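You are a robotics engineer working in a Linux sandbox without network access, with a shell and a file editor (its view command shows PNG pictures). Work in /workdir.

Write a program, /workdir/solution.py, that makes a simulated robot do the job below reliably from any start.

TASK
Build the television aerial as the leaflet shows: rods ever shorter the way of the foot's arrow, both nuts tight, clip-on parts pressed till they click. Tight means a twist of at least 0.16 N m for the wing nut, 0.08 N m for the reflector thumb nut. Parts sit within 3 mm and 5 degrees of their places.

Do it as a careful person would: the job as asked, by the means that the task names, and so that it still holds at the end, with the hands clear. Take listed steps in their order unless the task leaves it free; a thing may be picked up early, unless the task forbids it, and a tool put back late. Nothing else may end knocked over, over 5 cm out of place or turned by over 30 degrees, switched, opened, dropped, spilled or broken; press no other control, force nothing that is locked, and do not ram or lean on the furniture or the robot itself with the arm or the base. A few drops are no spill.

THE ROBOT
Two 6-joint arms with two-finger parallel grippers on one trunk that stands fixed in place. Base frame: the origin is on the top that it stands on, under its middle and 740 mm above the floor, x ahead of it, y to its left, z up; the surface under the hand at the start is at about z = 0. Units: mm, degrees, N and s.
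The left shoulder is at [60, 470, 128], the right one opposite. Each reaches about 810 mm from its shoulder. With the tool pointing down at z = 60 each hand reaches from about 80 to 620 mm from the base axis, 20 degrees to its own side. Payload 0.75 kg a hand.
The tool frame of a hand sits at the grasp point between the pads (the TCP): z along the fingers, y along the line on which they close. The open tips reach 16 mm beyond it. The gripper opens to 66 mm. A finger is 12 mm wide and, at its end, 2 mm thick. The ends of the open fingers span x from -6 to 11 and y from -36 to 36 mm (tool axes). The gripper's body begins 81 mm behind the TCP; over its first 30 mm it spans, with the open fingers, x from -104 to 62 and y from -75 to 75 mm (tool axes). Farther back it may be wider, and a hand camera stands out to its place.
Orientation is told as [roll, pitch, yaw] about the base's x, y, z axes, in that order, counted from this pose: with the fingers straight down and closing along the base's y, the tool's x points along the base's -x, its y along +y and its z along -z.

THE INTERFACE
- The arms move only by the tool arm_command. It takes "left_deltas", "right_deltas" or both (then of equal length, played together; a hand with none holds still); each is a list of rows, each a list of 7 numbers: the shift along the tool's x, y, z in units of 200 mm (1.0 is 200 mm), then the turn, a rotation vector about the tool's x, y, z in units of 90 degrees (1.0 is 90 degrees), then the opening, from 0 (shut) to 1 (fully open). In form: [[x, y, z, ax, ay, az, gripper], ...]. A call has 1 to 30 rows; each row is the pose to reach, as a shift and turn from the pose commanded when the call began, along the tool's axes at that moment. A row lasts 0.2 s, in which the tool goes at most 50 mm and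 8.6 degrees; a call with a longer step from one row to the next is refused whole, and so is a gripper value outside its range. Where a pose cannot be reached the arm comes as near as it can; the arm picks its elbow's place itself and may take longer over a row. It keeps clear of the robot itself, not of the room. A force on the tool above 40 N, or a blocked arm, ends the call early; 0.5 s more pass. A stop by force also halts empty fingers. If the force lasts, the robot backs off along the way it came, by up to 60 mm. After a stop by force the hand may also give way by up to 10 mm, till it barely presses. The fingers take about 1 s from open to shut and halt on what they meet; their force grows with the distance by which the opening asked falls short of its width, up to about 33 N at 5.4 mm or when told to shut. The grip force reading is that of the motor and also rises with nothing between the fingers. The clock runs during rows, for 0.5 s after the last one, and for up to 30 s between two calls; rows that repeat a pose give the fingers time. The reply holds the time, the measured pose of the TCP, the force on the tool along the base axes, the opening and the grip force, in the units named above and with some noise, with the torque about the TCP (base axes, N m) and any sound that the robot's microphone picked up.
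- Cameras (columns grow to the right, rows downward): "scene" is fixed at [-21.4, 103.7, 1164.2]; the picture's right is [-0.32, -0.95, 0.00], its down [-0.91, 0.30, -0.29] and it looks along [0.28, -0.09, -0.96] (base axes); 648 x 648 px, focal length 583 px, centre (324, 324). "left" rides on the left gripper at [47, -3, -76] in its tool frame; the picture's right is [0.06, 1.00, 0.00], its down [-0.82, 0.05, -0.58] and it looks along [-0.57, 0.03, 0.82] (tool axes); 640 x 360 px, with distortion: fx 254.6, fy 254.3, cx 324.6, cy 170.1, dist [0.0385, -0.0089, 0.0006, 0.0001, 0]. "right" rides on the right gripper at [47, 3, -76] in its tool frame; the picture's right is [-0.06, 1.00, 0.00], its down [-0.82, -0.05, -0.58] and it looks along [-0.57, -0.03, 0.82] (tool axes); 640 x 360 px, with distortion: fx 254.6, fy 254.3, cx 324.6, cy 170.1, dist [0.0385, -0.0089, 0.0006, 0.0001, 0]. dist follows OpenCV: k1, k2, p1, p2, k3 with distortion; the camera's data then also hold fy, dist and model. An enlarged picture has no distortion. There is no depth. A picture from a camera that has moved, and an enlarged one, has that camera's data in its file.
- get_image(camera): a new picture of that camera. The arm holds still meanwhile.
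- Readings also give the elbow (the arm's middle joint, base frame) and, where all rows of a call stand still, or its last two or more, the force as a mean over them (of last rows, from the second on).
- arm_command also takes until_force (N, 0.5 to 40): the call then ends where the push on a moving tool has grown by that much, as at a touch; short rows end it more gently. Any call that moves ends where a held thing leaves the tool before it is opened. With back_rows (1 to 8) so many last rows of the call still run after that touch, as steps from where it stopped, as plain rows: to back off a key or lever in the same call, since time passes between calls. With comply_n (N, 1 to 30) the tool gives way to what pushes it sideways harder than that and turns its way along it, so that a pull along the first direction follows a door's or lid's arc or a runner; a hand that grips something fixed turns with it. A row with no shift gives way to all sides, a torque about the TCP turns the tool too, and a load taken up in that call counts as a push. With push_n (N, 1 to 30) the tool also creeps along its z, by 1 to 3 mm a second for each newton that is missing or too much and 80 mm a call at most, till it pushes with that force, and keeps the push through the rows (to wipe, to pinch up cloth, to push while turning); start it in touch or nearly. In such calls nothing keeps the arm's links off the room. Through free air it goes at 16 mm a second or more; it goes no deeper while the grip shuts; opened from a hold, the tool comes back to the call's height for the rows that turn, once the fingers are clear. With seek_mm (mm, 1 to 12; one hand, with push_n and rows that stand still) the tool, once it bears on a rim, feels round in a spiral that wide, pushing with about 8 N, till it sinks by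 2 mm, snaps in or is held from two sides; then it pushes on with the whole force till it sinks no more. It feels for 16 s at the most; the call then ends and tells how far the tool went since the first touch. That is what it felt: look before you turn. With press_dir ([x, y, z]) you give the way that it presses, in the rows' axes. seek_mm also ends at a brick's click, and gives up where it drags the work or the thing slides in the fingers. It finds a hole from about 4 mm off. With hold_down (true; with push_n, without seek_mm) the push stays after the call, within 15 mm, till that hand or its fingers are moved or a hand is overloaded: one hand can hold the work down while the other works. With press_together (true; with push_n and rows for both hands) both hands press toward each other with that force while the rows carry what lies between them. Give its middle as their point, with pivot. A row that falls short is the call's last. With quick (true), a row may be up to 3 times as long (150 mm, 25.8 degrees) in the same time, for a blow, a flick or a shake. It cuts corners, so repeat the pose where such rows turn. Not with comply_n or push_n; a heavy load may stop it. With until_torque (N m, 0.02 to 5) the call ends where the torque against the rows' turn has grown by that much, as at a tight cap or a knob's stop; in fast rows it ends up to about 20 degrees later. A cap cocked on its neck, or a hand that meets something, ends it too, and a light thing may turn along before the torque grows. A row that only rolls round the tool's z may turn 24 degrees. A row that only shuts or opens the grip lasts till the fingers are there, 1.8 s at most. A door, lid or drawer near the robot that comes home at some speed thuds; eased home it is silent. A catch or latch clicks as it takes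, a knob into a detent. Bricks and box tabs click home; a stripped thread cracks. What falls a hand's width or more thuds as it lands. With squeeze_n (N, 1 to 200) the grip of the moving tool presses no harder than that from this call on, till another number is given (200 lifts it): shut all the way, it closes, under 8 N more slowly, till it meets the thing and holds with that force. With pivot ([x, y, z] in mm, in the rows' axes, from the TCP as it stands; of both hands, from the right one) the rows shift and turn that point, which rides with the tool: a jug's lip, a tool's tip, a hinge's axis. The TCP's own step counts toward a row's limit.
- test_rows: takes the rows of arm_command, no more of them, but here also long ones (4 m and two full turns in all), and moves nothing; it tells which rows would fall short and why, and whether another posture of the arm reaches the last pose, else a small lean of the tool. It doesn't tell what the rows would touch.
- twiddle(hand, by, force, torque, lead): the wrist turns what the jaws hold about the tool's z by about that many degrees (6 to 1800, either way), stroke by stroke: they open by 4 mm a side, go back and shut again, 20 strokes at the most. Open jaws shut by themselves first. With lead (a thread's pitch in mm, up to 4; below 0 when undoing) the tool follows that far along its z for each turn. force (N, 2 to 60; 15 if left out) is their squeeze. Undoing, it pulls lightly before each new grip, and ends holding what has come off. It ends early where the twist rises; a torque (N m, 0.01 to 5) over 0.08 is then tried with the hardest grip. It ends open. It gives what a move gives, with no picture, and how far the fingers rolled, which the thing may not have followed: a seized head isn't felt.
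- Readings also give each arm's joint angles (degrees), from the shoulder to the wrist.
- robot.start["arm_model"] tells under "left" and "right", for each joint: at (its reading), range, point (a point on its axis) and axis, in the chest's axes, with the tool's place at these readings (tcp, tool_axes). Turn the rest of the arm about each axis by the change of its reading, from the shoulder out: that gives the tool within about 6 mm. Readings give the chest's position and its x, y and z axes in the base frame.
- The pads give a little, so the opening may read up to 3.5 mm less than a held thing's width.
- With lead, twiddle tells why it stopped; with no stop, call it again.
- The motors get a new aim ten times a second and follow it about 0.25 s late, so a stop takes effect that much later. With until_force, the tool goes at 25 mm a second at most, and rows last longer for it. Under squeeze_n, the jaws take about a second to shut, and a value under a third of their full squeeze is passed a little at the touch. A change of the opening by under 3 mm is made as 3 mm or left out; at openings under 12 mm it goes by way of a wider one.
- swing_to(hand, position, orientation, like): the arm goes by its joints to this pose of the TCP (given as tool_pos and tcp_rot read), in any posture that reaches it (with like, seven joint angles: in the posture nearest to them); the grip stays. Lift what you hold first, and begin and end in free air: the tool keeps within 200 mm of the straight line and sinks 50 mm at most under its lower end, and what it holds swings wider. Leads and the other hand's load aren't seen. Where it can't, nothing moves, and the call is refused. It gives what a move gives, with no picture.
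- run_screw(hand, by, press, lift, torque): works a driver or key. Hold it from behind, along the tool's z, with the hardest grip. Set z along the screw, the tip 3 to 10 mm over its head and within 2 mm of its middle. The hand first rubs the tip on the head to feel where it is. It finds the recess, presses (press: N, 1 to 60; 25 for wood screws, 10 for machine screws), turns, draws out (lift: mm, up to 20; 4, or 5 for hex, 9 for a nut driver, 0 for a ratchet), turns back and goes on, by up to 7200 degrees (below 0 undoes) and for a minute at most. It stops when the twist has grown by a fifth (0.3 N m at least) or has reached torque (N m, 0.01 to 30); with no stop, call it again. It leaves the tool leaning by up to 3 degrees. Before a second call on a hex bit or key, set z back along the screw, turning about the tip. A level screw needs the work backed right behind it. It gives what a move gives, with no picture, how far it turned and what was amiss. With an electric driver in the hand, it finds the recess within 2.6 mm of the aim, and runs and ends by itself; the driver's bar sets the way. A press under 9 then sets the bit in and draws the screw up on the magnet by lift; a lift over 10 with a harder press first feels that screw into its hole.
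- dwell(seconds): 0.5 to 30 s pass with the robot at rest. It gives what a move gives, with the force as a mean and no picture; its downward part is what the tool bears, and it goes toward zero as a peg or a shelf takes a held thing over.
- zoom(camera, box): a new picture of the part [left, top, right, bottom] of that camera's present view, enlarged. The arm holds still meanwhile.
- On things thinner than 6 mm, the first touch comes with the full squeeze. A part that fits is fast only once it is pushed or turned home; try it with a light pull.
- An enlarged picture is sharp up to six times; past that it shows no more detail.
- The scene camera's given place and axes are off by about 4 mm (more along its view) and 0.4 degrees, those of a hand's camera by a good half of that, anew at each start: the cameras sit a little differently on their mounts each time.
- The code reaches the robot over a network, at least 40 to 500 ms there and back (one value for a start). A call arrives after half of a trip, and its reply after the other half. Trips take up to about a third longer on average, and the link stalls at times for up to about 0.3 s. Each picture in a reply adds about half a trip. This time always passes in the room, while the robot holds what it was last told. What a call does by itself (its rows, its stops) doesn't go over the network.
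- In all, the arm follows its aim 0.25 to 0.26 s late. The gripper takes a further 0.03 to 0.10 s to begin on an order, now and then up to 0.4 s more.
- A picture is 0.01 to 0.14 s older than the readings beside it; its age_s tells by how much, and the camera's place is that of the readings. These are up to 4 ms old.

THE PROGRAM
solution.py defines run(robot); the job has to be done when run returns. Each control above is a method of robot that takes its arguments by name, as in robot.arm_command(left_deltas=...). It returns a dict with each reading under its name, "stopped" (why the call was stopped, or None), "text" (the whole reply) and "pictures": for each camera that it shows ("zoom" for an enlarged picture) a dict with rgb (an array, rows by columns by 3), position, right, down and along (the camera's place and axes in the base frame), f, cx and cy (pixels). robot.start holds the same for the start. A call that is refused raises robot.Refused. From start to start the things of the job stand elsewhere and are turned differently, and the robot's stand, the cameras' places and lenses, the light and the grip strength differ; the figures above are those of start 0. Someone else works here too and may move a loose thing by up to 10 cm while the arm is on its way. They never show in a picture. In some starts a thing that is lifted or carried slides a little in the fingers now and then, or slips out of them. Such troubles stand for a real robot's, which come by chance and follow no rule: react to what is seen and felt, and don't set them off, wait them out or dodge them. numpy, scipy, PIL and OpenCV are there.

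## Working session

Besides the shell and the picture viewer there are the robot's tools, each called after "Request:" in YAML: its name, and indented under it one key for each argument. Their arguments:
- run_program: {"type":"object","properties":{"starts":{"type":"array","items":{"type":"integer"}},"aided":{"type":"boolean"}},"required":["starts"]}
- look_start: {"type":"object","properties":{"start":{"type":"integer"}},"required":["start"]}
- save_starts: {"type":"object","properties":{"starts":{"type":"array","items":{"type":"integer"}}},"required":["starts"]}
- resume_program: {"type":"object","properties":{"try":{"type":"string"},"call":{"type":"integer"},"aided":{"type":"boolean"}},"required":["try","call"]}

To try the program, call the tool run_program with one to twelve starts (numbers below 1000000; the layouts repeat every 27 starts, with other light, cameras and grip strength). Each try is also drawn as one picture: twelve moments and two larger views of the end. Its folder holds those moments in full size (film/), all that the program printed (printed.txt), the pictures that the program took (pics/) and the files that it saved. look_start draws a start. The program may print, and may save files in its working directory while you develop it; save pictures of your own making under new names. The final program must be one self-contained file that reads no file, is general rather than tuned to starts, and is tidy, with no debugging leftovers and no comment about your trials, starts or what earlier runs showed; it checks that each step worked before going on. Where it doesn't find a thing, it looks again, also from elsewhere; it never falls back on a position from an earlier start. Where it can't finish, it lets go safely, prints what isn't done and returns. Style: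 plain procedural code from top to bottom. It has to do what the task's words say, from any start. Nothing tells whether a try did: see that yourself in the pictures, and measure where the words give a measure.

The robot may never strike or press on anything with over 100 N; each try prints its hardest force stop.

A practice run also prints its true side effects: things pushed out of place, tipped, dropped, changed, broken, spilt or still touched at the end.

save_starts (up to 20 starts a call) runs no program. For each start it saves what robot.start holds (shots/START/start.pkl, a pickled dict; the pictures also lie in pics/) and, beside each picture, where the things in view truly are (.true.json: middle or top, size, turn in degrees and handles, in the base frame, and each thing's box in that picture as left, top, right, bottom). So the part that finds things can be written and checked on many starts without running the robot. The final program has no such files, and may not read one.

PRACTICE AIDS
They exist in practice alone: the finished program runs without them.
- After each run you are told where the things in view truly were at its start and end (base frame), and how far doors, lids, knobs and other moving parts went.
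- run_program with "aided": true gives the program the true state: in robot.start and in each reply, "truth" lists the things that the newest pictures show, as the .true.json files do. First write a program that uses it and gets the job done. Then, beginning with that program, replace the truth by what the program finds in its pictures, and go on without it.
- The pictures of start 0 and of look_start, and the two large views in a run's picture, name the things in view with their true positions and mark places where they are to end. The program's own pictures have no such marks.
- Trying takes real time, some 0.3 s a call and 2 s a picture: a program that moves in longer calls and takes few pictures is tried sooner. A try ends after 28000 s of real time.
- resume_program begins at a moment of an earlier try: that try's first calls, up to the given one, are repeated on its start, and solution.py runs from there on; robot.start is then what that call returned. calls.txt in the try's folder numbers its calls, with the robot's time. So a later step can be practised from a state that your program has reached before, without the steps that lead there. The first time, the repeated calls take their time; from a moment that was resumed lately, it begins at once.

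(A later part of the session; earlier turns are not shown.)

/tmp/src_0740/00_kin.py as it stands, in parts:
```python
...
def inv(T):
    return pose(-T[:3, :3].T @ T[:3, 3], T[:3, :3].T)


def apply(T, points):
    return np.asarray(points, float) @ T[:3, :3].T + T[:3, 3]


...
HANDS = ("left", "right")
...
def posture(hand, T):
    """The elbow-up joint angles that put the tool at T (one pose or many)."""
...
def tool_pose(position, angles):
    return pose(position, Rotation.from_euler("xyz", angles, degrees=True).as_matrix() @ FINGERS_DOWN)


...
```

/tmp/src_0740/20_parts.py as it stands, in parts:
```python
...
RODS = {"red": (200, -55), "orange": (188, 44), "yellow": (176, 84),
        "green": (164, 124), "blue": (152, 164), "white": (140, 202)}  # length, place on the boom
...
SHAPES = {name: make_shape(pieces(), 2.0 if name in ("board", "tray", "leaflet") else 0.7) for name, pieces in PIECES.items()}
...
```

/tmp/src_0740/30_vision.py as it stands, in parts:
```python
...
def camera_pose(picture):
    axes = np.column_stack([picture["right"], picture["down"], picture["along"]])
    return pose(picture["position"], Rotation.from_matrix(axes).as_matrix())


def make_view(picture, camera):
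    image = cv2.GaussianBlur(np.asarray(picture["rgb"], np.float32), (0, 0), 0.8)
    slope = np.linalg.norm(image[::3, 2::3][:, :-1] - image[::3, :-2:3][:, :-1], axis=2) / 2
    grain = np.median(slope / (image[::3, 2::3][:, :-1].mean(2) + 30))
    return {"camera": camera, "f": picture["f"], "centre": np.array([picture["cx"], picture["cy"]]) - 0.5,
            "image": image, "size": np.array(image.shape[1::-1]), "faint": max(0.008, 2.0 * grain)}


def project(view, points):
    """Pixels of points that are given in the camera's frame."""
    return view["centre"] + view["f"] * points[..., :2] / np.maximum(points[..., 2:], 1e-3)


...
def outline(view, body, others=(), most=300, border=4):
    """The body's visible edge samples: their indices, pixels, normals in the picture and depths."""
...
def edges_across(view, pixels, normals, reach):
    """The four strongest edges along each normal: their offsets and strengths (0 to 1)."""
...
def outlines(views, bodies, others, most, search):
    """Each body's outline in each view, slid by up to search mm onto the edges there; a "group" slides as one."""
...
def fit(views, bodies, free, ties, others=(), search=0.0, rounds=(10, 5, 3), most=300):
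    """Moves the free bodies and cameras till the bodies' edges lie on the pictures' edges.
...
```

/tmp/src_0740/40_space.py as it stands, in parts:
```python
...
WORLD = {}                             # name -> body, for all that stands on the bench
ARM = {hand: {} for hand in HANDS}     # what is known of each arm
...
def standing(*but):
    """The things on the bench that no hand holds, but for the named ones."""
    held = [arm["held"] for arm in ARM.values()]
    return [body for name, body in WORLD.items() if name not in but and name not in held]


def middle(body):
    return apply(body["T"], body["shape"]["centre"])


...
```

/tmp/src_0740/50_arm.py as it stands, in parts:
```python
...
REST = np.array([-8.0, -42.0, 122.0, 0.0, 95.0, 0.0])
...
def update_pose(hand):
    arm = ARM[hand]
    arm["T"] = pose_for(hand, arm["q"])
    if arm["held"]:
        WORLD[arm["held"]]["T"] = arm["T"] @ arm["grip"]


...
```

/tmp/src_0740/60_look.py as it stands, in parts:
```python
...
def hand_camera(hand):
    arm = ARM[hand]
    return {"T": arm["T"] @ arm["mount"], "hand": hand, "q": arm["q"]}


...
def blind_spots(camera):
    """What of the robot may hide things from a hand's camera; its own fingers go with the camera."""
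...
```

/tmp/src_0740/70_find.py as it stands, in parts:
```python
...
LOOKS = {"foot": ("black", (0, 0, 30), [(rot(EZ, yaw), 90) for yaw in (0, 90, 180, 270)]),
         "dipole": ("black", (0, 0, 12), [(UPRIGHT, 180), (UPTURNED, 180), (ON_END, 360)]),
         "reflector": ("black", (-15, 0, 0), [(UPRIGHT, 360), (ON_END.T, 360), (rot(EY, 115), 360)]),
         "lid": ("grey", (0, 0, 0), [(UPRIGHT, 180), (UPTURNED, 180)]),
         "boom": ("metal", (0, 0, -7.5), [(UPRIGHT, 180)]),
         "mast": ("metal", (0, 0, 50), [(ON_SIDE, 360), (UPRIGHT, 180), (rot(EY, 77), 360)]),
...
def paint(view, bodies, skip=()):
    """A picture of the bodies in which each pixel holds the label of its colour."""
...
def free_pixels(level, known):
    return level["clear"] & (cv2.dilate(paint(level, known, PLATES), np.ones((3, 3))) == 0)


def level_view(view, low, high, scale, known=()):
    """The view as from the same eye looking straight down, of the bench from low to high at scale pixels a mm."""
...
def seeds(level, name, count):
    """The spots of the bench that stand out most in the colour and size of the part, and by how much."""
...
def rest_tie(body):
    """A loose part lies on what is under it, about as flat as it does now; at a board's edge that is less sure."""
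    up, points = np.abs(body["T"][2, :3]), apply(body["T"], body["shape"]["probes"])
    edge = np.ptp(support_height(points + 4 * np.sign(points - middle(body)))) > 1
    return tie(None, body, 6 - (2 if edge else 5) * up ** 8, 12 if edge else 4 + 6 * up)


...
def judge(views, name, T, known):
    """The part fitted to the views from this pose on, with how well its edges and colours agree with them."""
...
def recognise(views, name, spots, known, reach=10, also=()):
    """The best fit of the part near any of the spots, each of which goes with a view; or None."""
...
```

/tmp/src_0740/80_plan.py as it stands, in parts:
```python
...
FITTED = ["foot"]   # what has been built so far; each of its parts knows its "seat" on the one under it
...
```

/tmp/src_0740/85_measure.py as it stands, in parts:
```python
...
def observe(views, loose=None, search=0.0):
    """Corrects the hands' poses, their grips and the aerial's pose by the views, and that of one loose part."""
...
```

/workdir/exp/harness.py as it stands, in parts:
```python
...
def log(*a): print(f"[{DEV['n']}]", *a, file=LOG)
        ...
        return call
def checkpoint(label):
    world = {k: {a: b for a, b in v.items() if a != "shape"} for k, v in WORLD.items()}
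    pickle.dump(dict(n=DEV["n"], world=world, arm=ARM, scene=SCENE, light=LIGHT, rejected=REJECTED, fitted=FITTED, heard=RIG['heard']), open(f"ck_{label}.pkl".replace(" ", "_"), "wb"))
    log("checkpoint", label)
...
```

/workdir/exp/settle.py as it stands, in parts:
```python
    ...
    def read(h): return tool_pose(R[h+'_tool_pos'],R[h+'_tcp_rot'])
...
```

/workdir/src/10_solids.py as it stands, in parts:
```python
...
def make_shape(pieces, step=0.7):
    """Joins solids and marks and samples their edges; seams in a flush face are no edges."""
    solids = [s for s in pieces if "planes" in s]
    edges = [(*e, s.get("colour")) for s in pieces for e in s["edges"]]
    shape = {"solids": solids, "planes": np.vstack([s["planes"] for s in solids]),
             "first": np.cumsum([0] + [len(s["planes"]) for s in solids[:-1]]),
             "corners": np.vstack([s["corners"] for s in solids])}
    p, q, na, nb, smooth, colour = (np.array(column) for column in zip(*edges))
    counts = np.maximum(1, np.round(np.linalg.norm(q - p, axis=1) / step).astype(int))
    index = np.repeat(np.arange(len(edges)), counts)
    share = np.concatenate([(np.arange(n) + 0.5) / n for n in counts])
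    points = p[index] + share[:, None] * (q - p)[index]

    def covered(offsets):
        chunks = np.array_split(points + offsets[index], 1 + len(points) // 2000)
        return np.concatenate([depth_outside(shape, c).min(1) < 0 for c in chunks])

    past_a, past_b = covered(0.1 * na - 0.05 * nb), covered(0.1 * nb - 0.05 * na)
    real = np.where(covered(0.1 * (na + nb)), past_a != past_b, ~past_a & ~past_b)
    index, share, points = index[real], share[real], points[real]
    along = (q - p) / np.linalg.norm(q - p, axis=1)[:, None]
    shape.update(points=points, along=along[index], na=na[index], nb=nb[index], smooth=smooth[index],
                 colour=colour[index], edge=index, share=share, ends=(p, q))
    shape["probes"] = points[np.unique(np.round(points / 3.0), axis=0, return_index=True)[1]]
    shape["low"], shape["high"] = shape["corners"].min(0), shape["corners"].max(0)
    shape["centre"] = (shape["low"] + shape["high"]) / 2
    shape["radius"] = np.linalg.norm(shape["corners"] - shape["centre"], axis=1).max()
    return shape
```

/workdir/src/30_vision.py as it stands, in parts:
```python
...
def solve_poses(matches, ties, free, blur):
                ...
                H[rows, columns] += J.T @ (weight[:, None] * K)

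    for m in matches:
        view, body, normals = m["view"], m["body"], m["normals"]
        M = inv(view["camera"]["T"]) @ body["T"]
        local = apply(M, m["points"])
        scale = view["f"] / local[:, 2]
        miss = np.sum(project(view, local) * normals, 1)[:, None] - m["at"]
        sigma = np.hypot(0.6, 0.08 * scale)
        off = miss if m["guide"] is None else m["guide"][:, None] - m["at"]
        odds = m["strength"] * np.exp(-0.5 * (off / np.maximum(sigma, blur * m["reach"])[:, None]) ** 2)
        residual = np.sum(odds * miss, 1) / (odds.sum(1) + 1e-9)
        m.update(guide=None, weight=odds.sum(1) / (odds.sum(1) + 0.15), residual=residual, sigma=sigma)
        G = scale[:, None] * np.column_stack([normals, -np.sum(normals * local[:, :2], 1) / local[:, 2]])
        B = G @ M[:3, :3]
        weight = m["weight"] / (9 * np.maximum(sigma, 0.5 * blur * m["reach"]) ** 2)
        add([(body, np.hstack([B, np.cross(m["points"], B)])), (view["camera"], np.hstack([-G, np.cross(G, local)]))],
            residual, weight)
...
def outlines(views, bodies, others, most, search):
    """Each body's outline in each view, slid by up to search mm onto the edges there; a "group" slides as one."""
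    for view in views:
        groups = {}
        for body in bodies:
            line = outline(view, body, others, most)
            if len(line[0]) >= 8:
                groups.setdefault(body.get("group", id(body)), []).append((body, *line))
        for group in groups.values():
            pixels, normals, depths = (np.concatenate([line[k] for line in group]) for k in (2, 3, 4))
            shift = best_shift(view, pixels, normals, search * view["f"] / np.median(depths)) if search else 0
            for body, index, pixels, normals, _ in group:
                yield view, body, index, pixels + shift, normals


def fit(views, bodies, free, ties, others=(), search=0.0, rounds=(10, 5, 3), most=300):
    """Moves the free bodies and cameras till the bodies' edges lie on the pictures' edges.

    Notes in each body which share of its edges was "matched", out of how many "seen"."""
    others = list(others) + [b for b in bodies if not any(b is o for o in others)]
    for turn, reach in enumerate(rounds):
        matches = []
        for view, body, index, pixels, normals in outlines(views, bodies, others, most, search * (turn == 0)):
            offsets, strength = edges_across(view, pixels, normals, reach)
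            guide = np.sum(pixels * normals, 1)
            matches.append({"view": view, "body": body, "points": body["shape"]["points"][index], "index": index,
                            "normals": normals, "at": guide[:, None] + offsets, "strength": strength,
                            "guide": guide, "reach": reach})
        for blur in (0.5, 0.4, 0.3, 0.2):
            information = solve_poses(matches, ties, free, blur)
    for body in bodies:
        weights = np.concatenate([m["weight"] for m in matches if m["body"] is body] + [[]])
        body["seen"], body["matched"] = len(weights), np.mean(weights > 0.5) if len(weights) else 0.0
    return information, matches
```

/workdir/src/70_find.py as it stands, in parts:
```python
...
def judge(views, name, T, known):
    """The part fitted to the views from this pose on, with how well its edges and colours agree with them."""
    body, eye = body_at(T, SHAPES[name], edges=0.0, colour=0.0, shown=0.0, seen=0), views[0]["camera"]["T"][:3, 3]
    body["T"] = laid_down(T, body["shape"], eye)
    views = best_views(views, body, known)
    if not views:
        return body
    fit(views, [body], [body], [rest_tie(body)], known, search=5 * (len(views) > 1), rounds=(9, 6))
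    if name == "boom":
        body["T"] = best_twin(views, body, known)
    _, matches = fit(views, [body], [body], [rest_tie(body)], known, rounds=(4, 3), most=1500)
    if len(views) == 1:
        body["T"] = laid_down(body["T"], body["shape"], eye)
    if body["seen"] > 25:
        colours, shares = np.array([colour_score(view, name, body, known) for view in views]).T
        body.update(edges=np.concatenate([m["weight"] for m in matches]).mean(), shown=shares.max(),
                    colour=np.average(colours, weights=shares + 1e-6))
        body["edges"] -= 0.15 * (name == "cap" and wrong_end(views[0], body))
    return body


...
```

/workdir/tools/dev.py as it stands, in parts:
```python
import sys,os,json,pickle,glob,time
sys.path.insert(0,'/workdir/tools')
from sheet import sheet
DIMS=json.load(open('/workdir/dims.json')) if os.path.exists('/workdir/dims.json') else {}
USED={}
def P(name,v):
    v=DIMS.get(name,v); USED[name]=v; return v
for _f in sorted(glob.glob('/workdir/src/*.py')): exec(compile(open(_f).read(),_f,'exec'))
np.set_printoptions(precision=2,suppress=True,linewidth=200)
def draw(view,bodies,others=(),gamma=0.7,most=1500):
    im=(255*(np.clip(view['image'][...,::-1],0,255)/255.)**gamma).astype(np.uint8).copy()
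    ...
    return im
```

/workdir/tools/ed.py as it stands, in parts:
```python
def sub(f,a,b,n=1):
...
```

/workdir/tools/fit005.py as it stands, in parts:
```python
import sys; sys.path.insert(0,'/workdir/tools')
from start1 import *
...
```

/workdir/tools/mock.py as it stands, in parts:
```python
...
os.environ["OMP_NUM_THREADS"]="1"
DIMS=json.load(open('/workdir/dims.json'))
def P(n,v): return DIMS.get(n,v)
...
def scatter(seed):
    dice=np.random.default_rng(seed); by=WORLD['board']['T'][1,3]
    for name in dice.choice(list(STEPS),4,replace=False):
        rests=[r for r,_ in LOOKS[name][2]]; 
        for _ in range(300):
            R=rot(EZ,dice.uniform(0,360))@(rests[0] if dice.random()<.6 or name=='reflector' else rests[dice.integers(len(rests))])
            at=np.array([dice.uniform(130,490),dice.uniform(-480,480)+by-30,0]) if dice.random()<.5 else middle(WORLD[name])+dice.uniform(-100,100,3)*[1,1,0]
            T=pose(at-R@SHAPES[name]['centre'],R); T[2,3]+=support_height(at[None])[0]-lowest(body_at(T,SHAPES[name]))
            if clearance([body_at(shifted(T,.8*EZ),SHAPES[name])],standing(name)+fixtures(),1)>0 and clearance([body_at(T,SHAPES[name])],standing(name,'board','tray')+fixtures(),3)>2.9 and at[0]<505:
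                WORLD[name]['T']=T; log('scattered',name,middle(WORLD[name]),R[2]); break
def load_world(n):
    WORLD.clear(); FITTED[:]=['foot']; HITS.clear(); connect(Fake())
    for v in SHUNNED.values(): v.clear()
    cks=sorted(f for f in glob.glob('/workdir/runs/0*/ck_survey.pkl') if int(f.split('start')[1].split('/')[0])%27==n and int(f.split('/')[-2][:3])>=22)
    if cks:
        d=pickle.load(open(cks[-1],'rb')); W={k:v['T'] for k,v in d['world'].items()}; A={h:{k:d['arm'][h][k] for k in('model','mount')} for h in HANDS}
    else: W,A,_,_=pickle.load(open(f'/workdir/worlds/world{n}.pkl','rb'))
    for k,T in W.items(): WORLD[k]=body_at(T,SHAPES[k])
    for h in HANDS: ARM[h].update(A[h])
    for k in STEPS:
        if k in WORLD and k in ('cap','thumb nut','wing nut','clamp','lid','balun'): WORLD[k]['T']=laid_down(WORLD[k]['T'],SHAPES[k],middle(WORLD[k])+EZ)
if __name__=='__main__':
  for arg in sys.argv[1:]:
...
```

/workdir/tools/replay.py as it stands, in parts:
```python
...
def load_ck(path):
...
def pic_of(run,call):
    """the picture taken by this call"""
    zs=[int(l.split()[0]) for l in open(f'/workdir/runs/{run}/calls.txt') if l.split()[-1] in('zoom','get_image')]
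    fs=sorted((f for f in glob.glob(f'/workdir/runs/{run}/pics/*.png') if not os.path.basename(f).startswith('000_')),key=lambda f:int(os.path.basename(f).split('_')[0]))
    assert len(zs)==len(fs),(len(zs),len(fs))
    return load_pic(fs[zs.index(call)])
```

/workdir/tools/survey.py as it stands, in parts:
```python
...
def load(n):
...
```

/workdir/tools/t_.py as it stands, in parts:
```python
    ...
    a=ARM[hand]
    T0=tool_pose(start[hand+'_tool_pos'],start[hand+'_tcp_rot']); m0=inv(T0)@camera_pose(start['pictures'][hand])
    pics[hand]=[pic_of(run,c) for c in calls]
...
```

```bash
cd /workdir && cat > tools/ds.py <<'EOF'
"""dataset of candidates (true and false) in close views of a run"""
from replay import *
import re, replay, dev
start=pickle.load(open('/workdir/shots/0/start.pkl','rb'))
M0={h:inv(tool_pose(start[h+'_tool_pos'],start[h+'_tcp_rot']))@camera_pose(start['pictures'][h]) for h in HANDS}
def inspects(run):
    out=[];cur=None;ck=None
    for l in open(f'/workdir/runs/{run}/log.txt'):
        m=re.match(r'\[(\d+)\] +(.*)',l)
        if not m: continue
        n,t=int(m[1]),m[2]
        if t.startswith('checkpoint'): ck=t[11:].replace(' ','_')
        if t.startswith('> inspect'): cur=dict(name=t[10:].strip(),ck=ck,n0=n)
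        if cur and t.startswith('observe') and 'n' not in cur: cur.update(n=n,hand=t.split()[1])
        if cur and t.startswith('< inspect'):
            cur['ok']='True' in t
            if 'n' in cur: out.append(cur)
            cur=None
    return out
def setup(run,e):
    load_ck(f'/workdir/runs/{run}/ck_{e["ck"]}.pkl')
    kinds={int(l.split()[0]):l.split()[-1] for l in open(f'/workdir/runs/{run}/calls.txt')}
    calls=[e['n']]
    while kinds[calls[0]-1]=='zoom' and calls[0]-1>e['n0']: calls.insert(0,calls[0]-1)
    pics=[pic_of(run,c) for c in calls]
    for h,a in ARM.items():
        a.update(q=REST.copy(),trim=np.eye(4),width=66,held=None)
        if h==e['hand']: a['q']=posture(h,camera_pose(pics[0])@inv(M0[h]))
        update_pose(h)
    cam=hand_camera(e['hand'])
    return [dict(make_view(p,cam),blind=blind_spots(cam)) for p in pics]
def centre(view):
    T=view['camera']['T']; d=T[:3,:3]@np.r_[(view['size']/2-view['centre'])/view['f'],1]
    return T[:3,3]+d*(14-T[2,3])/d[2]
if __name__=='__main__':
  for s in sys.argv[1:]:
    run=f'041_start{s}'; out=[]; dice=np.random.default_rng(1)
    for e in inspects(run):
        views=setup(run,e); name=e['name']; old=WORLD.pop(name,None)
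        if name in FITTED: FITTED.remove(name)
        try: observe(views,None,4)
        except Exception as x: print(x); continue
        whole=views[0] if len(views)==2 else views[-1]; known=standing(); c=centre(whole)
        level=level_view(views[-1],c-150,c+150,0.7)
        spots=[(whole,c)]+[(whole,sp) for _,sp in seeds(dict(level,free=free_pixels(level,known)),name,3) if np.linalg.norm(sp-c)<60]
        b=recognise([whole],name,spots,known,also=[old['T']] if old and np.linalg.norm(middle(old)-c)<60 else [])
        cands=[(name,b['T'],'own',len(views)!=2)] if b else []
        if b: WORLD[name]=b; known=standing()
        for other in dice.permutation([n for n in LOOKS if n not in('foot',name)])[:5]:
            other=str(other)
            sp=[(views[-1],x) for _,x in seeds(dict(level,free=free_pixels(level,known)),other,2)]
            f=recognise([views[-1]],other,sp,known)
            if f and f['shown']>0.45: cands.append((other,f['T'],'other',True))
        out.append(dict(e,run=run,cam=views[0]['camera']['T'],cands=cands,world={k:v['T'] for k,v in WORLD.items()}))
    pickle.dump(out,open(f'/tmp/ds_{s}.pkl','wb')); print(s,len(out),sum(len(e['cands']) for e in out),flush=True)
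EOF
cd tools && export OMP_NUM_THREADS=1 OPENBLAS_NUM_THREADS=1 && (timeout 560 python ds.py 1 3 4 5 6 8 > /tmp/ds_a.txt 2>&1 & timeout 560 python ds.py 12 9 10 11 13 15 > /tmp/ds_b.txt 2>&1; wait); cat /tmp/ds_a.txt /tmp/ds_b.txt
```

```text
1 21 36
3 32 50
4 21 35
5 28 49
6 11 15
8 14 27
12 29 51
9 16 30
10 14 29
11 31 61
13 11 18
15 15 30
```

```bash
cd /workdir && cat > tools/ds2.py <<'EOF'
from ds import *
def features(view,body,known):
    index,pixels,normals,depth=outline(view,body,known,1500)
    if len(index)<15: return None
    mask=paint(view,[body])>0
    def at(p): 
        p=np.clip(np.round(p).astype(int),0,view['size']-1); return mask[p[:,1],p[:,0]]
    a,b=at(pixels+2*normals),at(pixels-2*normals)
    rim=a!=b
    out=np.where(a[:,None],-normals,normals)
    offs,strength=edges_across(view,pixels,normals,4)
    f={}
    for mm in (0.08,0.3):
        tol=np.hypot(0.8,mm*view['f']/depth)
        w=(strength*np.exp(-0.5*(offs/tol[:,None])**2)).max(1)
        w=np.minimum(w/0.6,1)
        f[f'all{mm}']=w.mean(); f[f'rim{mm}']=w[rim].mean() if rim.any() else 0
        ang=np.arctan2(out[rim,1],out[rim,0]); 
        k=np.maximum(np.cos(ang[None]-np.arange(12)[:,None]*np.pi/6),0)**8
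        cnt=k.sum(1); sup=(k@w[rim])/(cnt+1e-6); wt=cnt/(cnt+4)
        f[f'sec{mm}']=(sup*wt).sum()/(wt.sum()+1e-6)
        f[f'low{mm}']=(np.sort(sup[cnt>4])[:4].mean() if (cnt>4).any() else 0)
    return f
if __name__=='__main__':
  rows=[]
  for s in sys.argv[2:]:
    for e in pickle.load(open(f'/tmp/ds_{s}.pkl','rb')):
        views=setup(e['run'],e); views[0]['camera']['T']=e['cam']
        for k in list(WORLD):
            if k not in e['world']: del WORLD[k]
        for k,T in e['world'].items(): WORLD[k]=dict(WORLD.get(k,{}),T=T,shape=SHAPES[k])
        for name,T,kind,wide in e['cands']:
            view=views[-1] if wide else views[0]
            known=standing(name) if kind=='own' else standing()
            b=judge([view],name,T,known); f=features(view,b,known)
            if f is None: continue
            c=project(view,apply(inv(view['camera']['T']),middle(b))); r=max(40,min(170,1.2*b['shape']['radius']*view['f']/np.linalg.norm(middle(b)-e['cam'][:3,3])))
            im=draw(view,[b],known,most=400); M=np.array([[80/r,0,80-80/r*c[0]],[0,80/r,80-80/r*c[1]]])
            raw=draw(view,[])
            th=cv2.warpAffine(raw,M,(160,160))
            for u,v in outline(view,b,known,260)[1]@M[:,:2].T+M[:,2]:
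                if 0<=u<159 and 0<=v<159: th[int(round(v)),int(round(u))]=(255,0,255)
            rows.append(dict(f,run=s,n=e['n'],name=name,kind=kind,ok=e['ok'],edges=b['edges'],colour=b['colour'],shown=b['shown'],th=th))
  pickle.dump(rows,open(sys.argv[1],'wb'))
EOF
cd tools && export OMP_NUM_THREADS=1 OPENBLAS_NUM_THREADS=1 && (timeout 560 python ds2.py /tmp/fa.pkl 1 3 4 5 6 8 & timeout 560 python ds2.py /tmp/fb.pkl 12 9 10 11 13 15; wait); cat > /tmp/show.py <<'EOF'
import pickle,cv2,numpy as np,sys
rows=pickle.load(open('/tmp/fa.pkl','rb'))+pickle.load(open('/tmp/fb.pkl','rb'))
for r in rows: r['score']=r['edges']+0.5*r['colour']
def sheet(rs,f,cols=10):
    ims=[]
    for r in rs:
        im=r['th'].copy()
        for t,y in ((f"{r['run']}@{r['n']} {r['name']}",11),(f"s{r['score']:.2f} sec{r['sec0.3']:.2f} r{r['rim0.3']:.2f}",154)):
            cv2.putText(im,t,(2,y),0,0.38,(0,0,0),3); cv2.putText(im,t,(2,y),0,0.38,(255,255,255),1)
        ims.append(im)
    ims+=[ims[0]*0]*(-len(ims)%cols)
    cv2.imwrite(f,np.vstack([np.hstack(ims[i:i+cols]) for i in range(0,len(ims),cols)]))
own=sorted((r for r in rows if r['kind']=='own'),key=lambda r:r['sec0.3']); oth=sorted((r for r in rows if r['kind']=='other'),key=lambda r:-r['sec0.3'])
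print(len(own),len(oth))
sheet(own[:70],'/tmp/a.jpg'); sheet(oth[:30],'/tmp/b.jpg')
print(np.round(np.percentile([r['sec0.3'] for r in own],[10,20,30,40,50,70]),2))
EOF
python /tmp/show.py
```

```text
210 221
[0.58 0.7  0.79 0.86 0.91 0.95]
```

View /tmp/a.jpg

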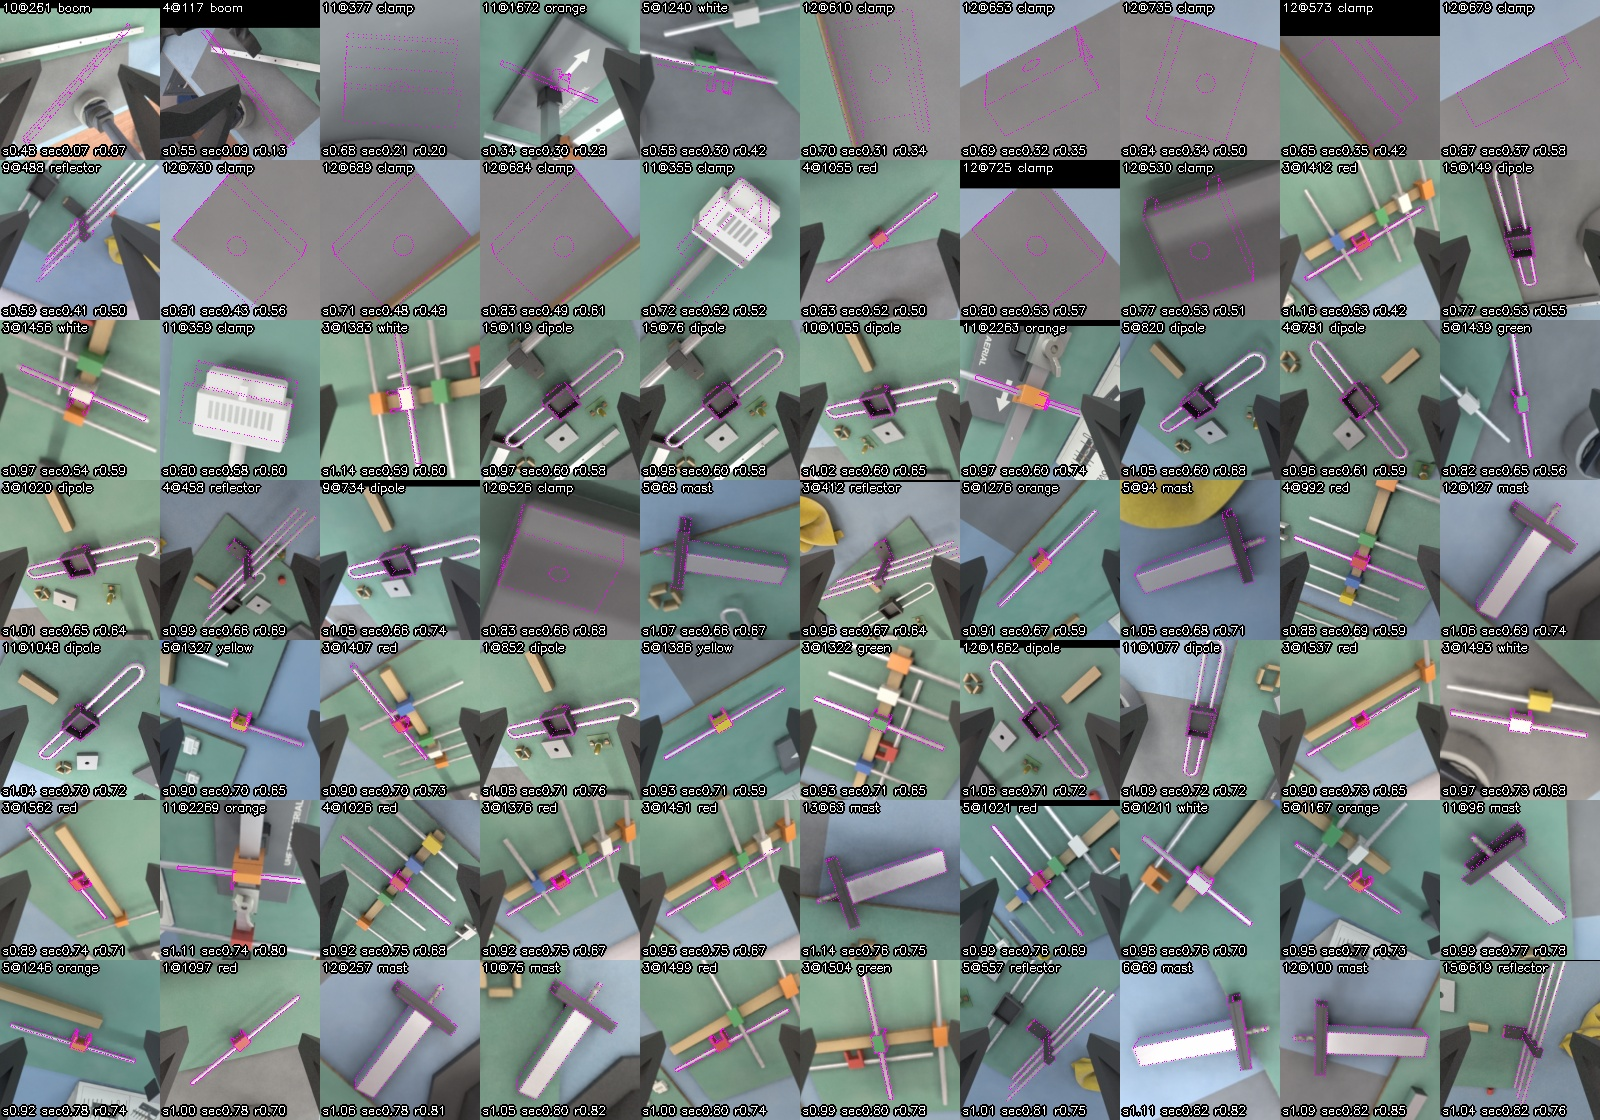

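View /tmp/b.jpg

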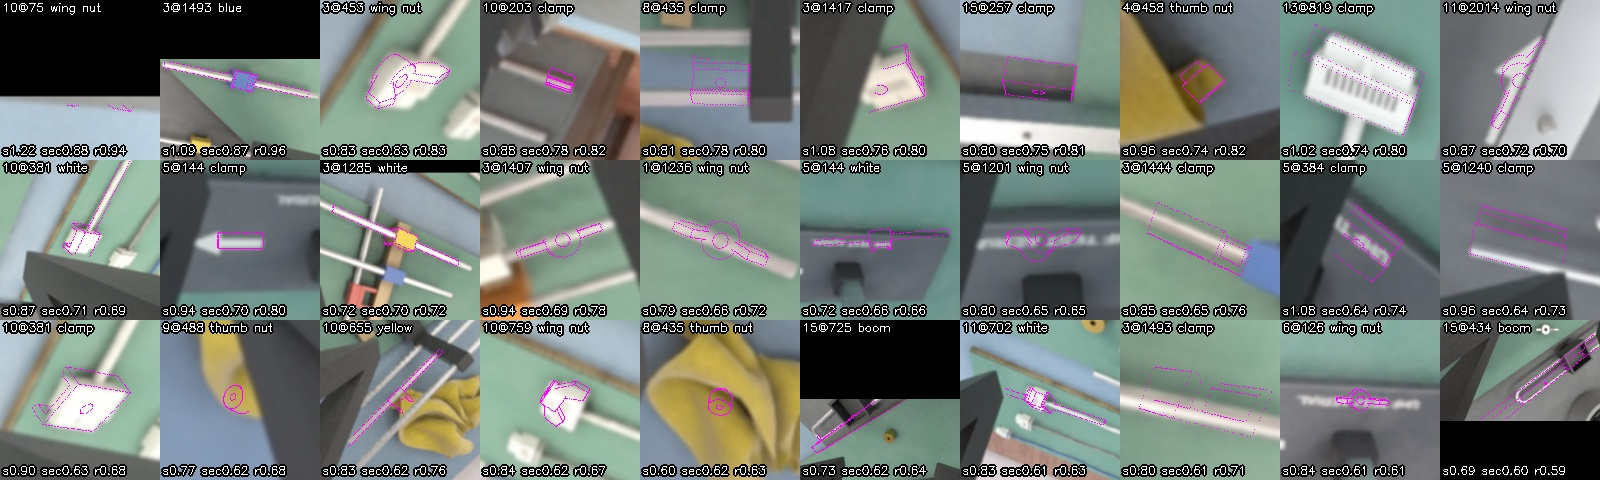

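```bash
cd /workdir && cat > tools/ds3.py <<'EOF'
from ds import *
H={}
for s in sys.argv[1:]:
    for e in pickle.load(open(f'/tmp/ds_{s}.pkl','rb')):
        name=e['name']
        if not e['cands'] or e['cands'][0][2]!='own' or name not in (*RODS,'dipole','reflector','balun','thumb nut','cap','wing nut'): continue
        views=setup(e['run'],e); views[0]['camera']['T']=e['cam']
        b=judge([views[-1]],name,e['cands'][0][1],standing(name))
        if b['edges']<0.45: continue
        fit(views,[b],[b],[rest_tie(b)],standing(name),rounds=(5,4))
        for k,view in ((0,views[0]),(1,views[-1])):
            index,pixels,normals,depth=outline(view,b,standing(name),1500)
            sh=b['shape']; sm=sh['smooth'][index]
            if sm.sum()<10: continue
            M=inv(view['camera']['T'])@b['T']; P0=sh['points'][index]
            out=project(view,apply(M,P0+0.2*(sh['na'][index]+sh['nb'][index])))-pixels
            sign=np.sign(np.sum(out*normals,1))
            offs,st=edges_across(view,pixels,normals,6)
            mm=(offs*sign[:,None]*depth[:,None]/view['f'])[sm]; st=st[sm]
            H.setdefault((name if name not in RODS else 'rod',k),[]).append(np.histogram(mm,np.arange(-1.5,1.01,0.15),weights=st)[0]/len(mm))
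print(np.arange(-1.5,1.01,0.15)[:-1]+0.075)
for k,v in sorted(H.items()): print(k,len(v),(100*np.mean(v,0)).round().astype(int))
EOF
cd tools && OMP_NUM_THREADS=1 timeout 560 python ds3.py 1 3 4 5 9 10 11 12 15
```

```text
[-1.43 -1.28 -1.13 -0.98 -0.83 -0.68 -0.53 -0.38 -0.23 -0.08  0.07  0.22  0.37  0.52  0.67  0.82]
('balun', 0) 9 [ 2  2  2  0  0  0  1  2 13 66 13  3  3 10  8  9]
('balun', 1) 9 [ 0  0  0  1  8 19 20 11 13  9  2  1  1  1  1  2]
('cap', 0) 8 [ 0  0  0  1  4  3  3  3  3 40 56  0  0  1  2  3]
('cap', 1) 8 [ 1  1  0  0  0  0  1  3 28 53 11  1  0  0  0  0]
('dipole', 0) 12 [ 5  9 10  8  6  7 11 15 10  8  2  2  1  1  1  1]
('dipole', 1) 12 [ 3  5  5  5  6  5  7  8 10 10  3  1  1  0  1  1]
('reflector', 0) 8 [ 6  3  3  3  2  3  4  9 14 34  6  1  1  0  0  1]
('reflector', 1) 8 [ 4  4  3  3  4  5  6 10 16 15  8  1  0  0  0  0]
('rod', 0) 41 [ 3  3  4  3  3  4  5 13 18 20 10  6  3  1  1  1]
('rod', 1) 42 [ 2  3  3  3  3  5  6  8 12 10  7  3  3  2  2  2]
('thumb nut', 0) 17 [ 0  0  0  1 10  7 20 16 14 25 13 41 33  9  2  1]
('thumb nut', 1) 17 [ 4  5  4  2  3  5  5  5  7 20 13  9 12 11  5  0]
('wing nut', 0) 17 [ 0  1  6  4  9  9 11  8  9 14 37 14  1  1  3  5]
('wing nut', 1) 17 [ 1  2  2  3  4  5  5  8 16 22 13  6  0  0  0  0]
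```

```bash
cd /workdir && cp -r src /tmp/src_0900 && cat tools/ed.py && grep -o '"\(rod_d\|dp_d\|rf_d\|dp_x\|dp_z\|dp_r\)": *[0-9.]*' dims.json; python - <<'EOF'
import sys; sys.path.insert(0,'/workdir/tools')
from ed import *
sub('10_solids','''                 colour=colour[index], edge=index, share=share, ends=(p, q))''','''                 colour=colour[index], edge=index, share=share, ends=(p, q),
                 haze=np.where(smooth & (counts * step > 20), 0.3, 0.08)[index])''')
sub('30_vision','''        sigma = np.hypot(0.6, 0.08 * scale)
''','''        sigma = np.hypot(0.6, body["shape"]["haze"][m["index"]] * scale)
''')
sub('30_vision','''            for body, index, pixels, normals, _ in group:
                yield view, body, index, pixels + shift, normals
''','''            for body, index, pixels, normals, depths in group:
                yield view, body, index, pixels + shift, normals, np.max(body["shape"]["haze"][index] * view["f"] / depths)
''')
sub('30_vision','''        for view, body, index, pixels, normals in outlines(views, bodies, others, most, search * (turn == 0)):
            offsets, strength = edges_across(view, pixels, normals, reach)
''','''        for view, body, index, pixels, normals, haze in outlines(views, bodies, others, most, search * (turn == 0)):
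            offsets, strength = edges_across(view, pixels, normals, max(reach, min(int(2 * haze) + 2, 10)))
''')
sub('30_vision','''def fit(views, bodies''','''def support(matches):
    """Which share of the edges has been found, where the few across a long thing count as much as the many along it."""
    found, counts = np.zeros((2, len(matches), 6))
    for i, m in enumerate(matches):
        sector = np.round(np.arctan2(m["normals"][:, 1], m["normals"][:, 0]) * 6 / np.pi).astype(int) % 6
        found[i], counts[i] = np.bincount(sector, m["weight"] > 0.5, 6), np.bincount(sector, minlength=6)
    return np.sum(found / (counts + 12)) / (np.sum(counts / (counts + 12)) + 1e-6)


def fit(views, bodies''')
sub('70_find','''        body.update(edges=np.concatenate([m["weight"] for m in matches]).mean(), shown=shares.max(),''','''        body.update(edges=np.concatenate([m["weight"] for m in matches]).mean(), shown=shares.max(), support=support(matches),''')
EOF
sed -i 's/rows.append(dict(f,run=s/rows.append(dict(f,sup=b.get("support",0),run=s/' tools/ds2.py
cd tools && export OMP_NUM_THREADS=1 OPENBLAS_NUM_THREADS=1 && (timeout 560 python ds2.py /tmp/fa.pkl 1 3 4 5 6 8 & timeout 560 python ds2.py /tmp/fb.pkl 12 9 10 11 13 15; wait); cat > /tmp/st.py <<'EOF'
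import pickle,numpy as np
rows=pickle.load(open('/tmp/fa.pkl','rb'))+pickle.load(open('/tmp/fb.pkl','rb'))
np.set_printoptions(precision=2,suppress=True,linewidth=200)
FALSE={('10',261),('4',117),('11',377),('11',355),('11',359),('11',1672),('5',1240),('9',488)}
for r in rows:
    r['false']=r['kind']=='other' or (r['run'],r['n']) in FALSE or (r['run']=='12' and r['name']=='clamp' and r['n']<780)
    r['g']='rod' if r['name'] in('red','orange','yellow','green','blue','white') else r['name']
    r['score']=r['edges']+0.5*r['colour']
for g in sorted({r['g'] for r in rows}):
    print(g)
    for k in('edges','sup','sec0.3','colour'):
        t=np.sort([r[k] for r in rows if r['g']==g and not r['false']]); f=np.sort([r[k] for r in rows if r['g']==g and r['false'] and r['kind']=='own'])[::-1]; o=np.sort([r[k] for r in rows if r['g']==g and r['kind']=='other'])[::-1]
        print(f'   {k:7}',len(t),t[:4],np.round(np.median(t),2),'| close',f[:3],'| wide',len(o),o[:4])
EOF
python /tmp/st.py
```

```text
def sub(f,a,b,n=1):
    s=open(f).read(); assert a in s,(f,a); open(f,'w').write(s.replace(a,b) if n==0 else s.replace(a,b,n))
def cut(f,a,b,new):
    s=open(f).read(); i=s.index(a); j=s.index(b,i) if b else len(s); open(f,'w').write(s[:i]+new+s[j:])
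"rf_d": 5.9
"rod_d": 5.7
"dp_z": 11.5
"dp_x": 11
"dp_r": 102
"dp_d": 5.8
balun
   edges   9 [0.66 0.69 0.7  0.7 ] 0.7 | close [] | wide 0 []
   sup     9 [0 0 0 0] 0.0 | close [] | wide 0 []
   sec0.3  9 [0.93 0.93 0.95 0.97] 0.98 | close [] | wide 0 []
   colour  9 [0.44 0.48 0.51 0.64] 0.73 | close [] | wide 0 []
boom
   edges   0 [] nan | close [0.18 0.11] | wide 11 [0.54 0.52 0.5  0.49]
   sup     0 [] nan | close [0 0] | wide 11 [0 0 0 0]
   sec0.3  0 [] nan | close [0.09 0.07] | wide 11 [0.62 0.6  0.55 0.54]
   colour  0 [] nan | close [0.74 0.74] | wide 11 [0.83 0.83 0.79 0.75]
cap
   edges   8 [0.66 0.68 0.68 0.7 ] 0.7 | close [] | wide 1 [0.68]
   sup     8 [0 0 0 0] 0.0 | close [] | wide 1 [0]
   sec0.3  8 [0.95 1.   1.   1.  ] 1.0 | close [] | wide 1 [0.49]
   colour  8 [0.87 0.88 0.89 0.9 ] 0.9 | close [] | wide 1 [0.61]
clamp
   edges   15 [0.76 0.76 0.8  0.81] 0.84 | close [0.51 0.45 0.44] | wide 44 [0.78 0.7  0.69 0.69]
   sup     15 [0 0 0 0] 0.0 | close [0 0 0] | wide 44 [0 0 0 0]
   sec0.3  15 [0.9  0.91 0.91 0.94] 0.97 | close [0.66 0.58 0.53] | wide 44 [0.78 0.78 0.76 0.75]
   colour  15 [0.59 0.62 0.63 0.65] 0.71 | close [0.89 0.87 0.86] | wide 44 [0.86 0.86 0.85 0.84]
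dipole
   edges   12 [0.49 0.54 0.55 0.56] 0.62 | close [] | wide 12 [0.46 0.45 0.43 0.42]
   sup     12 [0 0 0 0] 0.0 | close [] | wide 12 [0 0 0 0]
   sec0.3  12 [0.53 0.6  0.6  0.6 ] 0.63 | close [] | wide 12 [0.47 0.44 0.42 0.36]
   colour  12 [0.56 0.79 0.82 0.82] 0.83 | close [] | wide 12 [0.81 0.8  0.77 0.74]
lid
   edges   8 [0.8  0.82 0.84 0.85] 0.85 | close [] | wide 16 [0.54 0.46 0.45 0.43]
   sup     8 [0 0 0 0] 0.0 | close [] | wide 16 [0 0 0 0]
   sec0.3  8 [0.88 0.91 0.95 0.97] 0.98 | close [] | wide 16 [0.52 0.46 0.4  0.34]
   colour  8 [0.65 0.85 0.86 0.87] 0.88 | close [] | wide 16 [0.87 0.85 0.84 0.82]
mast
   edges   25 [0.61 0.62 0.63 0.68] 0.75 | close [] | wide 33 [0.61 0.58 0.57 0.57]
   sup     25 [0 0 0 0] 0.0 | close [] | wide 33 [0 0 0 0]
   sec0.3  25 [0.66 0.68 0.69 0.76] 0.84 | close [] | wide 33 [0.59 0.59 0.52 0.5 ]
   colour  25 [0.61 0.61 0.61 0.62] 0.66 | close [] | wide 33 [0.89 0.88 0.85 0.85]
reflector
   edges   8 [0.55 0.58 0.59 0.63] 0.64 | close [0.39] | wide 3 [0.29 0.28 0.18]
   sup     8 [0 0 0 0] 0.0 | close [0] | wide 3 [0 0 0]
   sec0.3  8 [0.66 0.67 0.81 0.82] 0.83 | close [0.41] | wide 3 [0.23 0.23 0.19]
   colour  8 [0.8  0.82 0.83 0.83] 0.83 | close [0.41] | wide 3 [0.71 0.5  0.47]
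rod
   edges   43 [0.45 0.46 0.46 0.49] 0.61 | close [0.39 0.29] | wide 40 [0.72 0.68 0.63 0.62]
   sup     43 [0 0 0 0] 0.0 | close [0 0] | wide 40 [0 0 0 0]
   sec0.3  43 [0.52 0.53 0.54 0.59] 0.77 | close [0.3 0.3] | wide 40 [0.87 0.71 0.7  0.66]
   colour  43 [0.62 0.63 0.63 0.65] 0.76 | close [0.38 0.1 ] | wide 40 [0.86 0.82 0.77 0.71]
thumb nut
   edges   25 [0.75 0.75 0.77 0.77] 0.78 | close [] | wide 9 [0.64 0.63 0.56 0.5 ]
   sup     25 [0 0 0 0] 0.0 | close [] | wide 9 [0 0 0 0]
   sec0.3  25 [0.92 0.93 0.94 0.95] 0.99 | close [] | wide 9 [0.74 0.62 0.62 0.6 ]
   colour  25 [0.45 0.55 0.61 0.62] 0.71 | close [] | wide 9 [0.68 0.66 0.53 0.31]
wing nut
   edges   38 [0.69 0.69 0.69 0.7 ] 0.74 | close [] | wide 52 [0.78 0.62 0.59 0.58]
   sup     38 [0 0 0 0] 0.0 | close [] | wide 52 [0 0 0 0]
   sec0.3  38 [0.88 0.89 0.89 0.9 ] 0.93 | close [] | wide 52 [0.88 0.83 0.72 0.69]
   colour  38 [0.52 0.58 0.69 0.71] 0.75 | close [] | wide 52 [0.88 0.85 0.82 0.8 ]Traceback (most recent call last):
  File "<stdin>", line 3, in <module>
  File "/workdir/tools/ed.py", line 2, in sub
    s=open(f).read(); assert a in s,(f,a); open(f,'w').write(s.replace(a,b) if n==0 else s.replace(a,b,n))
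      ~~~~^^^
FileNotFoundError: [Errno 2] No such file or directory: '10_solids'
numpy/_core/fromnumeric.py:3860: RuntimeWarning: Mean of empty slice.
  return _methods._mean(a, axis=axis, dtype=dtype,
numpy/_core/_methods.py:144: RuntimeWarning: invalid value encountered in scalar divide
  ret = ret.dtype.type(ret / rcount)
```

```bash
cd /workdir && cat > tools/ed.py <<'EOF'
import os
def _p(f): return f if os.path.exists(f) else f'/workdir/src/{f}.py'
def sub(f,a,b,n=1):
    f=_p(f); s=open(f).read(); assert a in s,(f,a); open(f,'w').write(s.replace(a,b) if n==0 else s.replace(a,b,n))
def cut(f,a,b,new):
    f=_p(f); s=open(f).read(); i=s.index(a); j=s.index(b,i) if b else len(s); open(f,'w').write(s[:i]+new+s[j:])
EOF
python - <<'EOF' || exit 1
import sys,json; sys.path.insert(0,'/workdir/tools')
from ed import *
sub('10_solids','''                 colour=colour[index], edge=index, share=share, ends=(p, q))''','''                 colour=colour[index], edge=index, share=share, ends=(p, q),
                 haze=np.where(smooth & (counts * step > 20), 0.3, 0.08)[index])''')
sub('30_vision','''        sigma = np.hypot(0.6, 0.08 * scale)
''','''        sigma = np.hypot(0.6, body["shape"]["haze"][m["index"]] * scale)
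''')
sub('30_vision','''            for body, index, pixels, normals, _ in group:
                yield view, body, index, pixels + shift, normals
''','''            for body, index, pixels, normals, depths in group:
                yield view, body, index, pixels + shift, normals, np.max(body["shape"]["haze"][index] * view["f"] / depths)
''')
sub('30_vision','''        for view, body, index, pixels, normals in outlines(views, bodies, others, most, search * (turn == 0)):
            offsets, strength = edges_across(view, pixels, normals, reach)
''','''        for view, body, index, pixels, normals, haze in outlines(views, bodies, others, most, search * (turn == 0)):
            offsets, strength = edges_across(view, pixels, normals, max(reach, min(int(2 * haze) + 2, 10)))
''')
sub('30_vision','''def fit(views, bodies''','''def support(matches):
    """Which share of the edges has been found, where the few across a long thing count as much as the many along it."""
    found, counts = np.zeros((2, len(matches), 6))
    for i, m in enumerate(matches):
        sector = np.round(np.arctan2(m["normals"][:, 1], m["normals"][:, 0]) * 6 / np.pi).astype(int) % 6
        found[i], counts[i] = np.bincount(sector, m["weight"] > 0.5, 6), np.bincount(sector, minlength=6)
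    return np.sum(found / (counts + 12)) / (np.sum(counts / (counts + 12)) + 1e-6)


def fit(views, bodies''')
sub('70_find','''        body.update(edges=np.concatenate([m["weight"] for m in matches]).mean(), shown=shares.max(),''','''        body.update(edges=np.concatenate([m["weight"] for m in matches]).mean(), shown=shares.max(), support=support(matches),''')
d=json.load(open('/workdir/dims.json')); d.update(rf_d=5.6,rod_d=5.4,dp_d=5.2); json.dump(d,open('/workdir/dims.json','w'),indent=0)
EOF
cd tools && export OMP_NUM_THREADS=1 OPENBLAS_NUM_THREADS=1 && (timeout 560 python ds2.py /tmp/fa.pkl 1 3 4 5 6 8 & timeout 560 python ds2.py /tmp/fb.pkl 12 9 10 11 13 15; wait); python /tmp/st.py 2>/dev/null | grep -v colour
```

```text
balun
   edges   9 [0.66 0.69 0.7  0.7 ] 0.7 | close [] | wide 0 []
   sup     9 [0.78 0.8  0.82 0.82] 0.83 | close [] | wide 0 []
   sec0.3  9 [0.93 0.93 0.95 0.97] 0.98 | close [] | wide 0 []
boom
   edges   0 [] nan | close [0.18 0.11] | wide 11 [0.52 0.52 0.5  0.49]
   sup     0 [] nan | close [0.23 0.07] | wide 11 [0.45 0.45 0.43 0.37]
   sec0.3  0 [] nan | close [0.09 0.07] | wide 11 [0.62 0.6  0.55 0.54]
cap
   edges   8 [0.66 0.68 0.68 0.7 ] 0.7 | close [] | wide 1 [0.68]
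   sup     8 [0.71 0.73 0.75 0.76] 0.77 | close [] | wide 1 [0.85]
   sec0.3  8 [0.95 1.   1.   1.  ] 1.0 | close [] | wide 1 [0.49]
clamp
   edges   15 [0.76 0.76 0.8  0.81] 0.84 | close [0.51 0.45 0.44] | wide 44 [0.78 0.7  0.69 0.69]
   sup     15 [0.91 0.92 0.95 0.96] 0.97 | close [0.57 0.45 0.36] | wide 44 [0.88 0.83 0.77 0.74]
   sec0.3  15 [0.9  0.91 0.91 0.94] 0.97 | close [0.66 0.58 0.53] | wide 44 [0.78 0.78 0.76 0.75]
dipole
   edges   12 [0.61 0.61 0.62 0.62] 0.7 | close [] | wide 12 [0.53 0.46 0.42 0.42]
   sup     12 [0.61 0.62 0.65 0.74] 0.75 | close [] | wide 12 [0.5  0.44 0.43 0.35]
   sec0.3  12 [0.64 0.65 0.65 0.66] 0.71 | close [] | wide 12 [0.47 0.44 0.42 0.38]
lid
   edges   8 [0.8  0.82 0.84 0.85] 0.85 | close [] | wide 16 [0.54 0.46 0.45 0.43]
   sup     8 [0.92 0.97 0.98 0.98] 0.99 | close [] | wide 16 [0.54 0.48 0.42 0.41]
   sec0.3  8 [0.88 0.91 0.95 0.97] 0.98 | close [] | wide 16 [0.52 0.46 0.4  0.34]
mast
   edges   25 [0.62 0.63 0.63 0.68] 0.75 | close [] | wide 33 [0.61 0.58 0.57 0.57]
   sup     25 [0.6  0.64 0.68 0.7 ] 0.83 | close [] | wide 33 [0.66 0.66 0.58 0.56]
   sec0.3  25 [0.66 0.68 0.7  0.77] 0.84 | close [] | wide 33 [0.59 0.58 0.52 0.5 ]
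reflector
   edges   8 [0.59 0.62 0.65 0.66] 0.67 | close [0.42] | wide 3 [0.33 0.29 0.21]
   sup     8 [0.74 0.77 0.78 0.79] 0.79 | close [0.42] | wide 3 [0.27 0.27 0.18]
   sec0.3  8 [0.67 0.69 0.83 0.85] 0.85 | close [0.41] | wide 3 [0.23 0.23 0.22]
rod
   edges   43 [0.49 0.53 0.53 0.54] 0.66 | close [0.4  0.32] | wide 40 [0.71 0.67 0.65 0.63]
   sup     43 [0.54 0.61 0.61 0.63] 0.79 | close [0.3  0.28] | wide 40 [0.73 0.69 0.68 0.67]
   sec0.3  43 [0.52 0.61 0.63 0.66] 0.8 | close [0.32 0.31] | wide 40 [0.87 0.72 0.71 0.67]
thumb nut
   edges   25 [0.75 0.75 0.77 0.77] 0.78 | close [] | wide 9 [0.64 0.63 0.56 0.5 ]
   sup     25 [0.85 0.89 0.9  0.91] 0.94 | close [] | wide 9 [0.71 0.68 0.62 0.57]
   sec0.3  25 [0.92 0.93 0.94 0.95] 0.99 | close [] | wide 9 [0.74 0.62 0.62 0.6 ]
wing nut
   edges   38 [0.69 0.69 0.69 0.7 ] 0.74 | close [] | wide 52 [0.78 0.62 0.59 0.58]
   sup     38 [0.82 0.83 0.84 0.85] 0.91 | close [] | wide 52 [0.97 0.67 0.67 0.66]
   sec0.3  38 [0.88 0.89 0.89 0.9 ] 0.93 | close [] | wide 52 [0.88 0.83 0.72 0.71]
```

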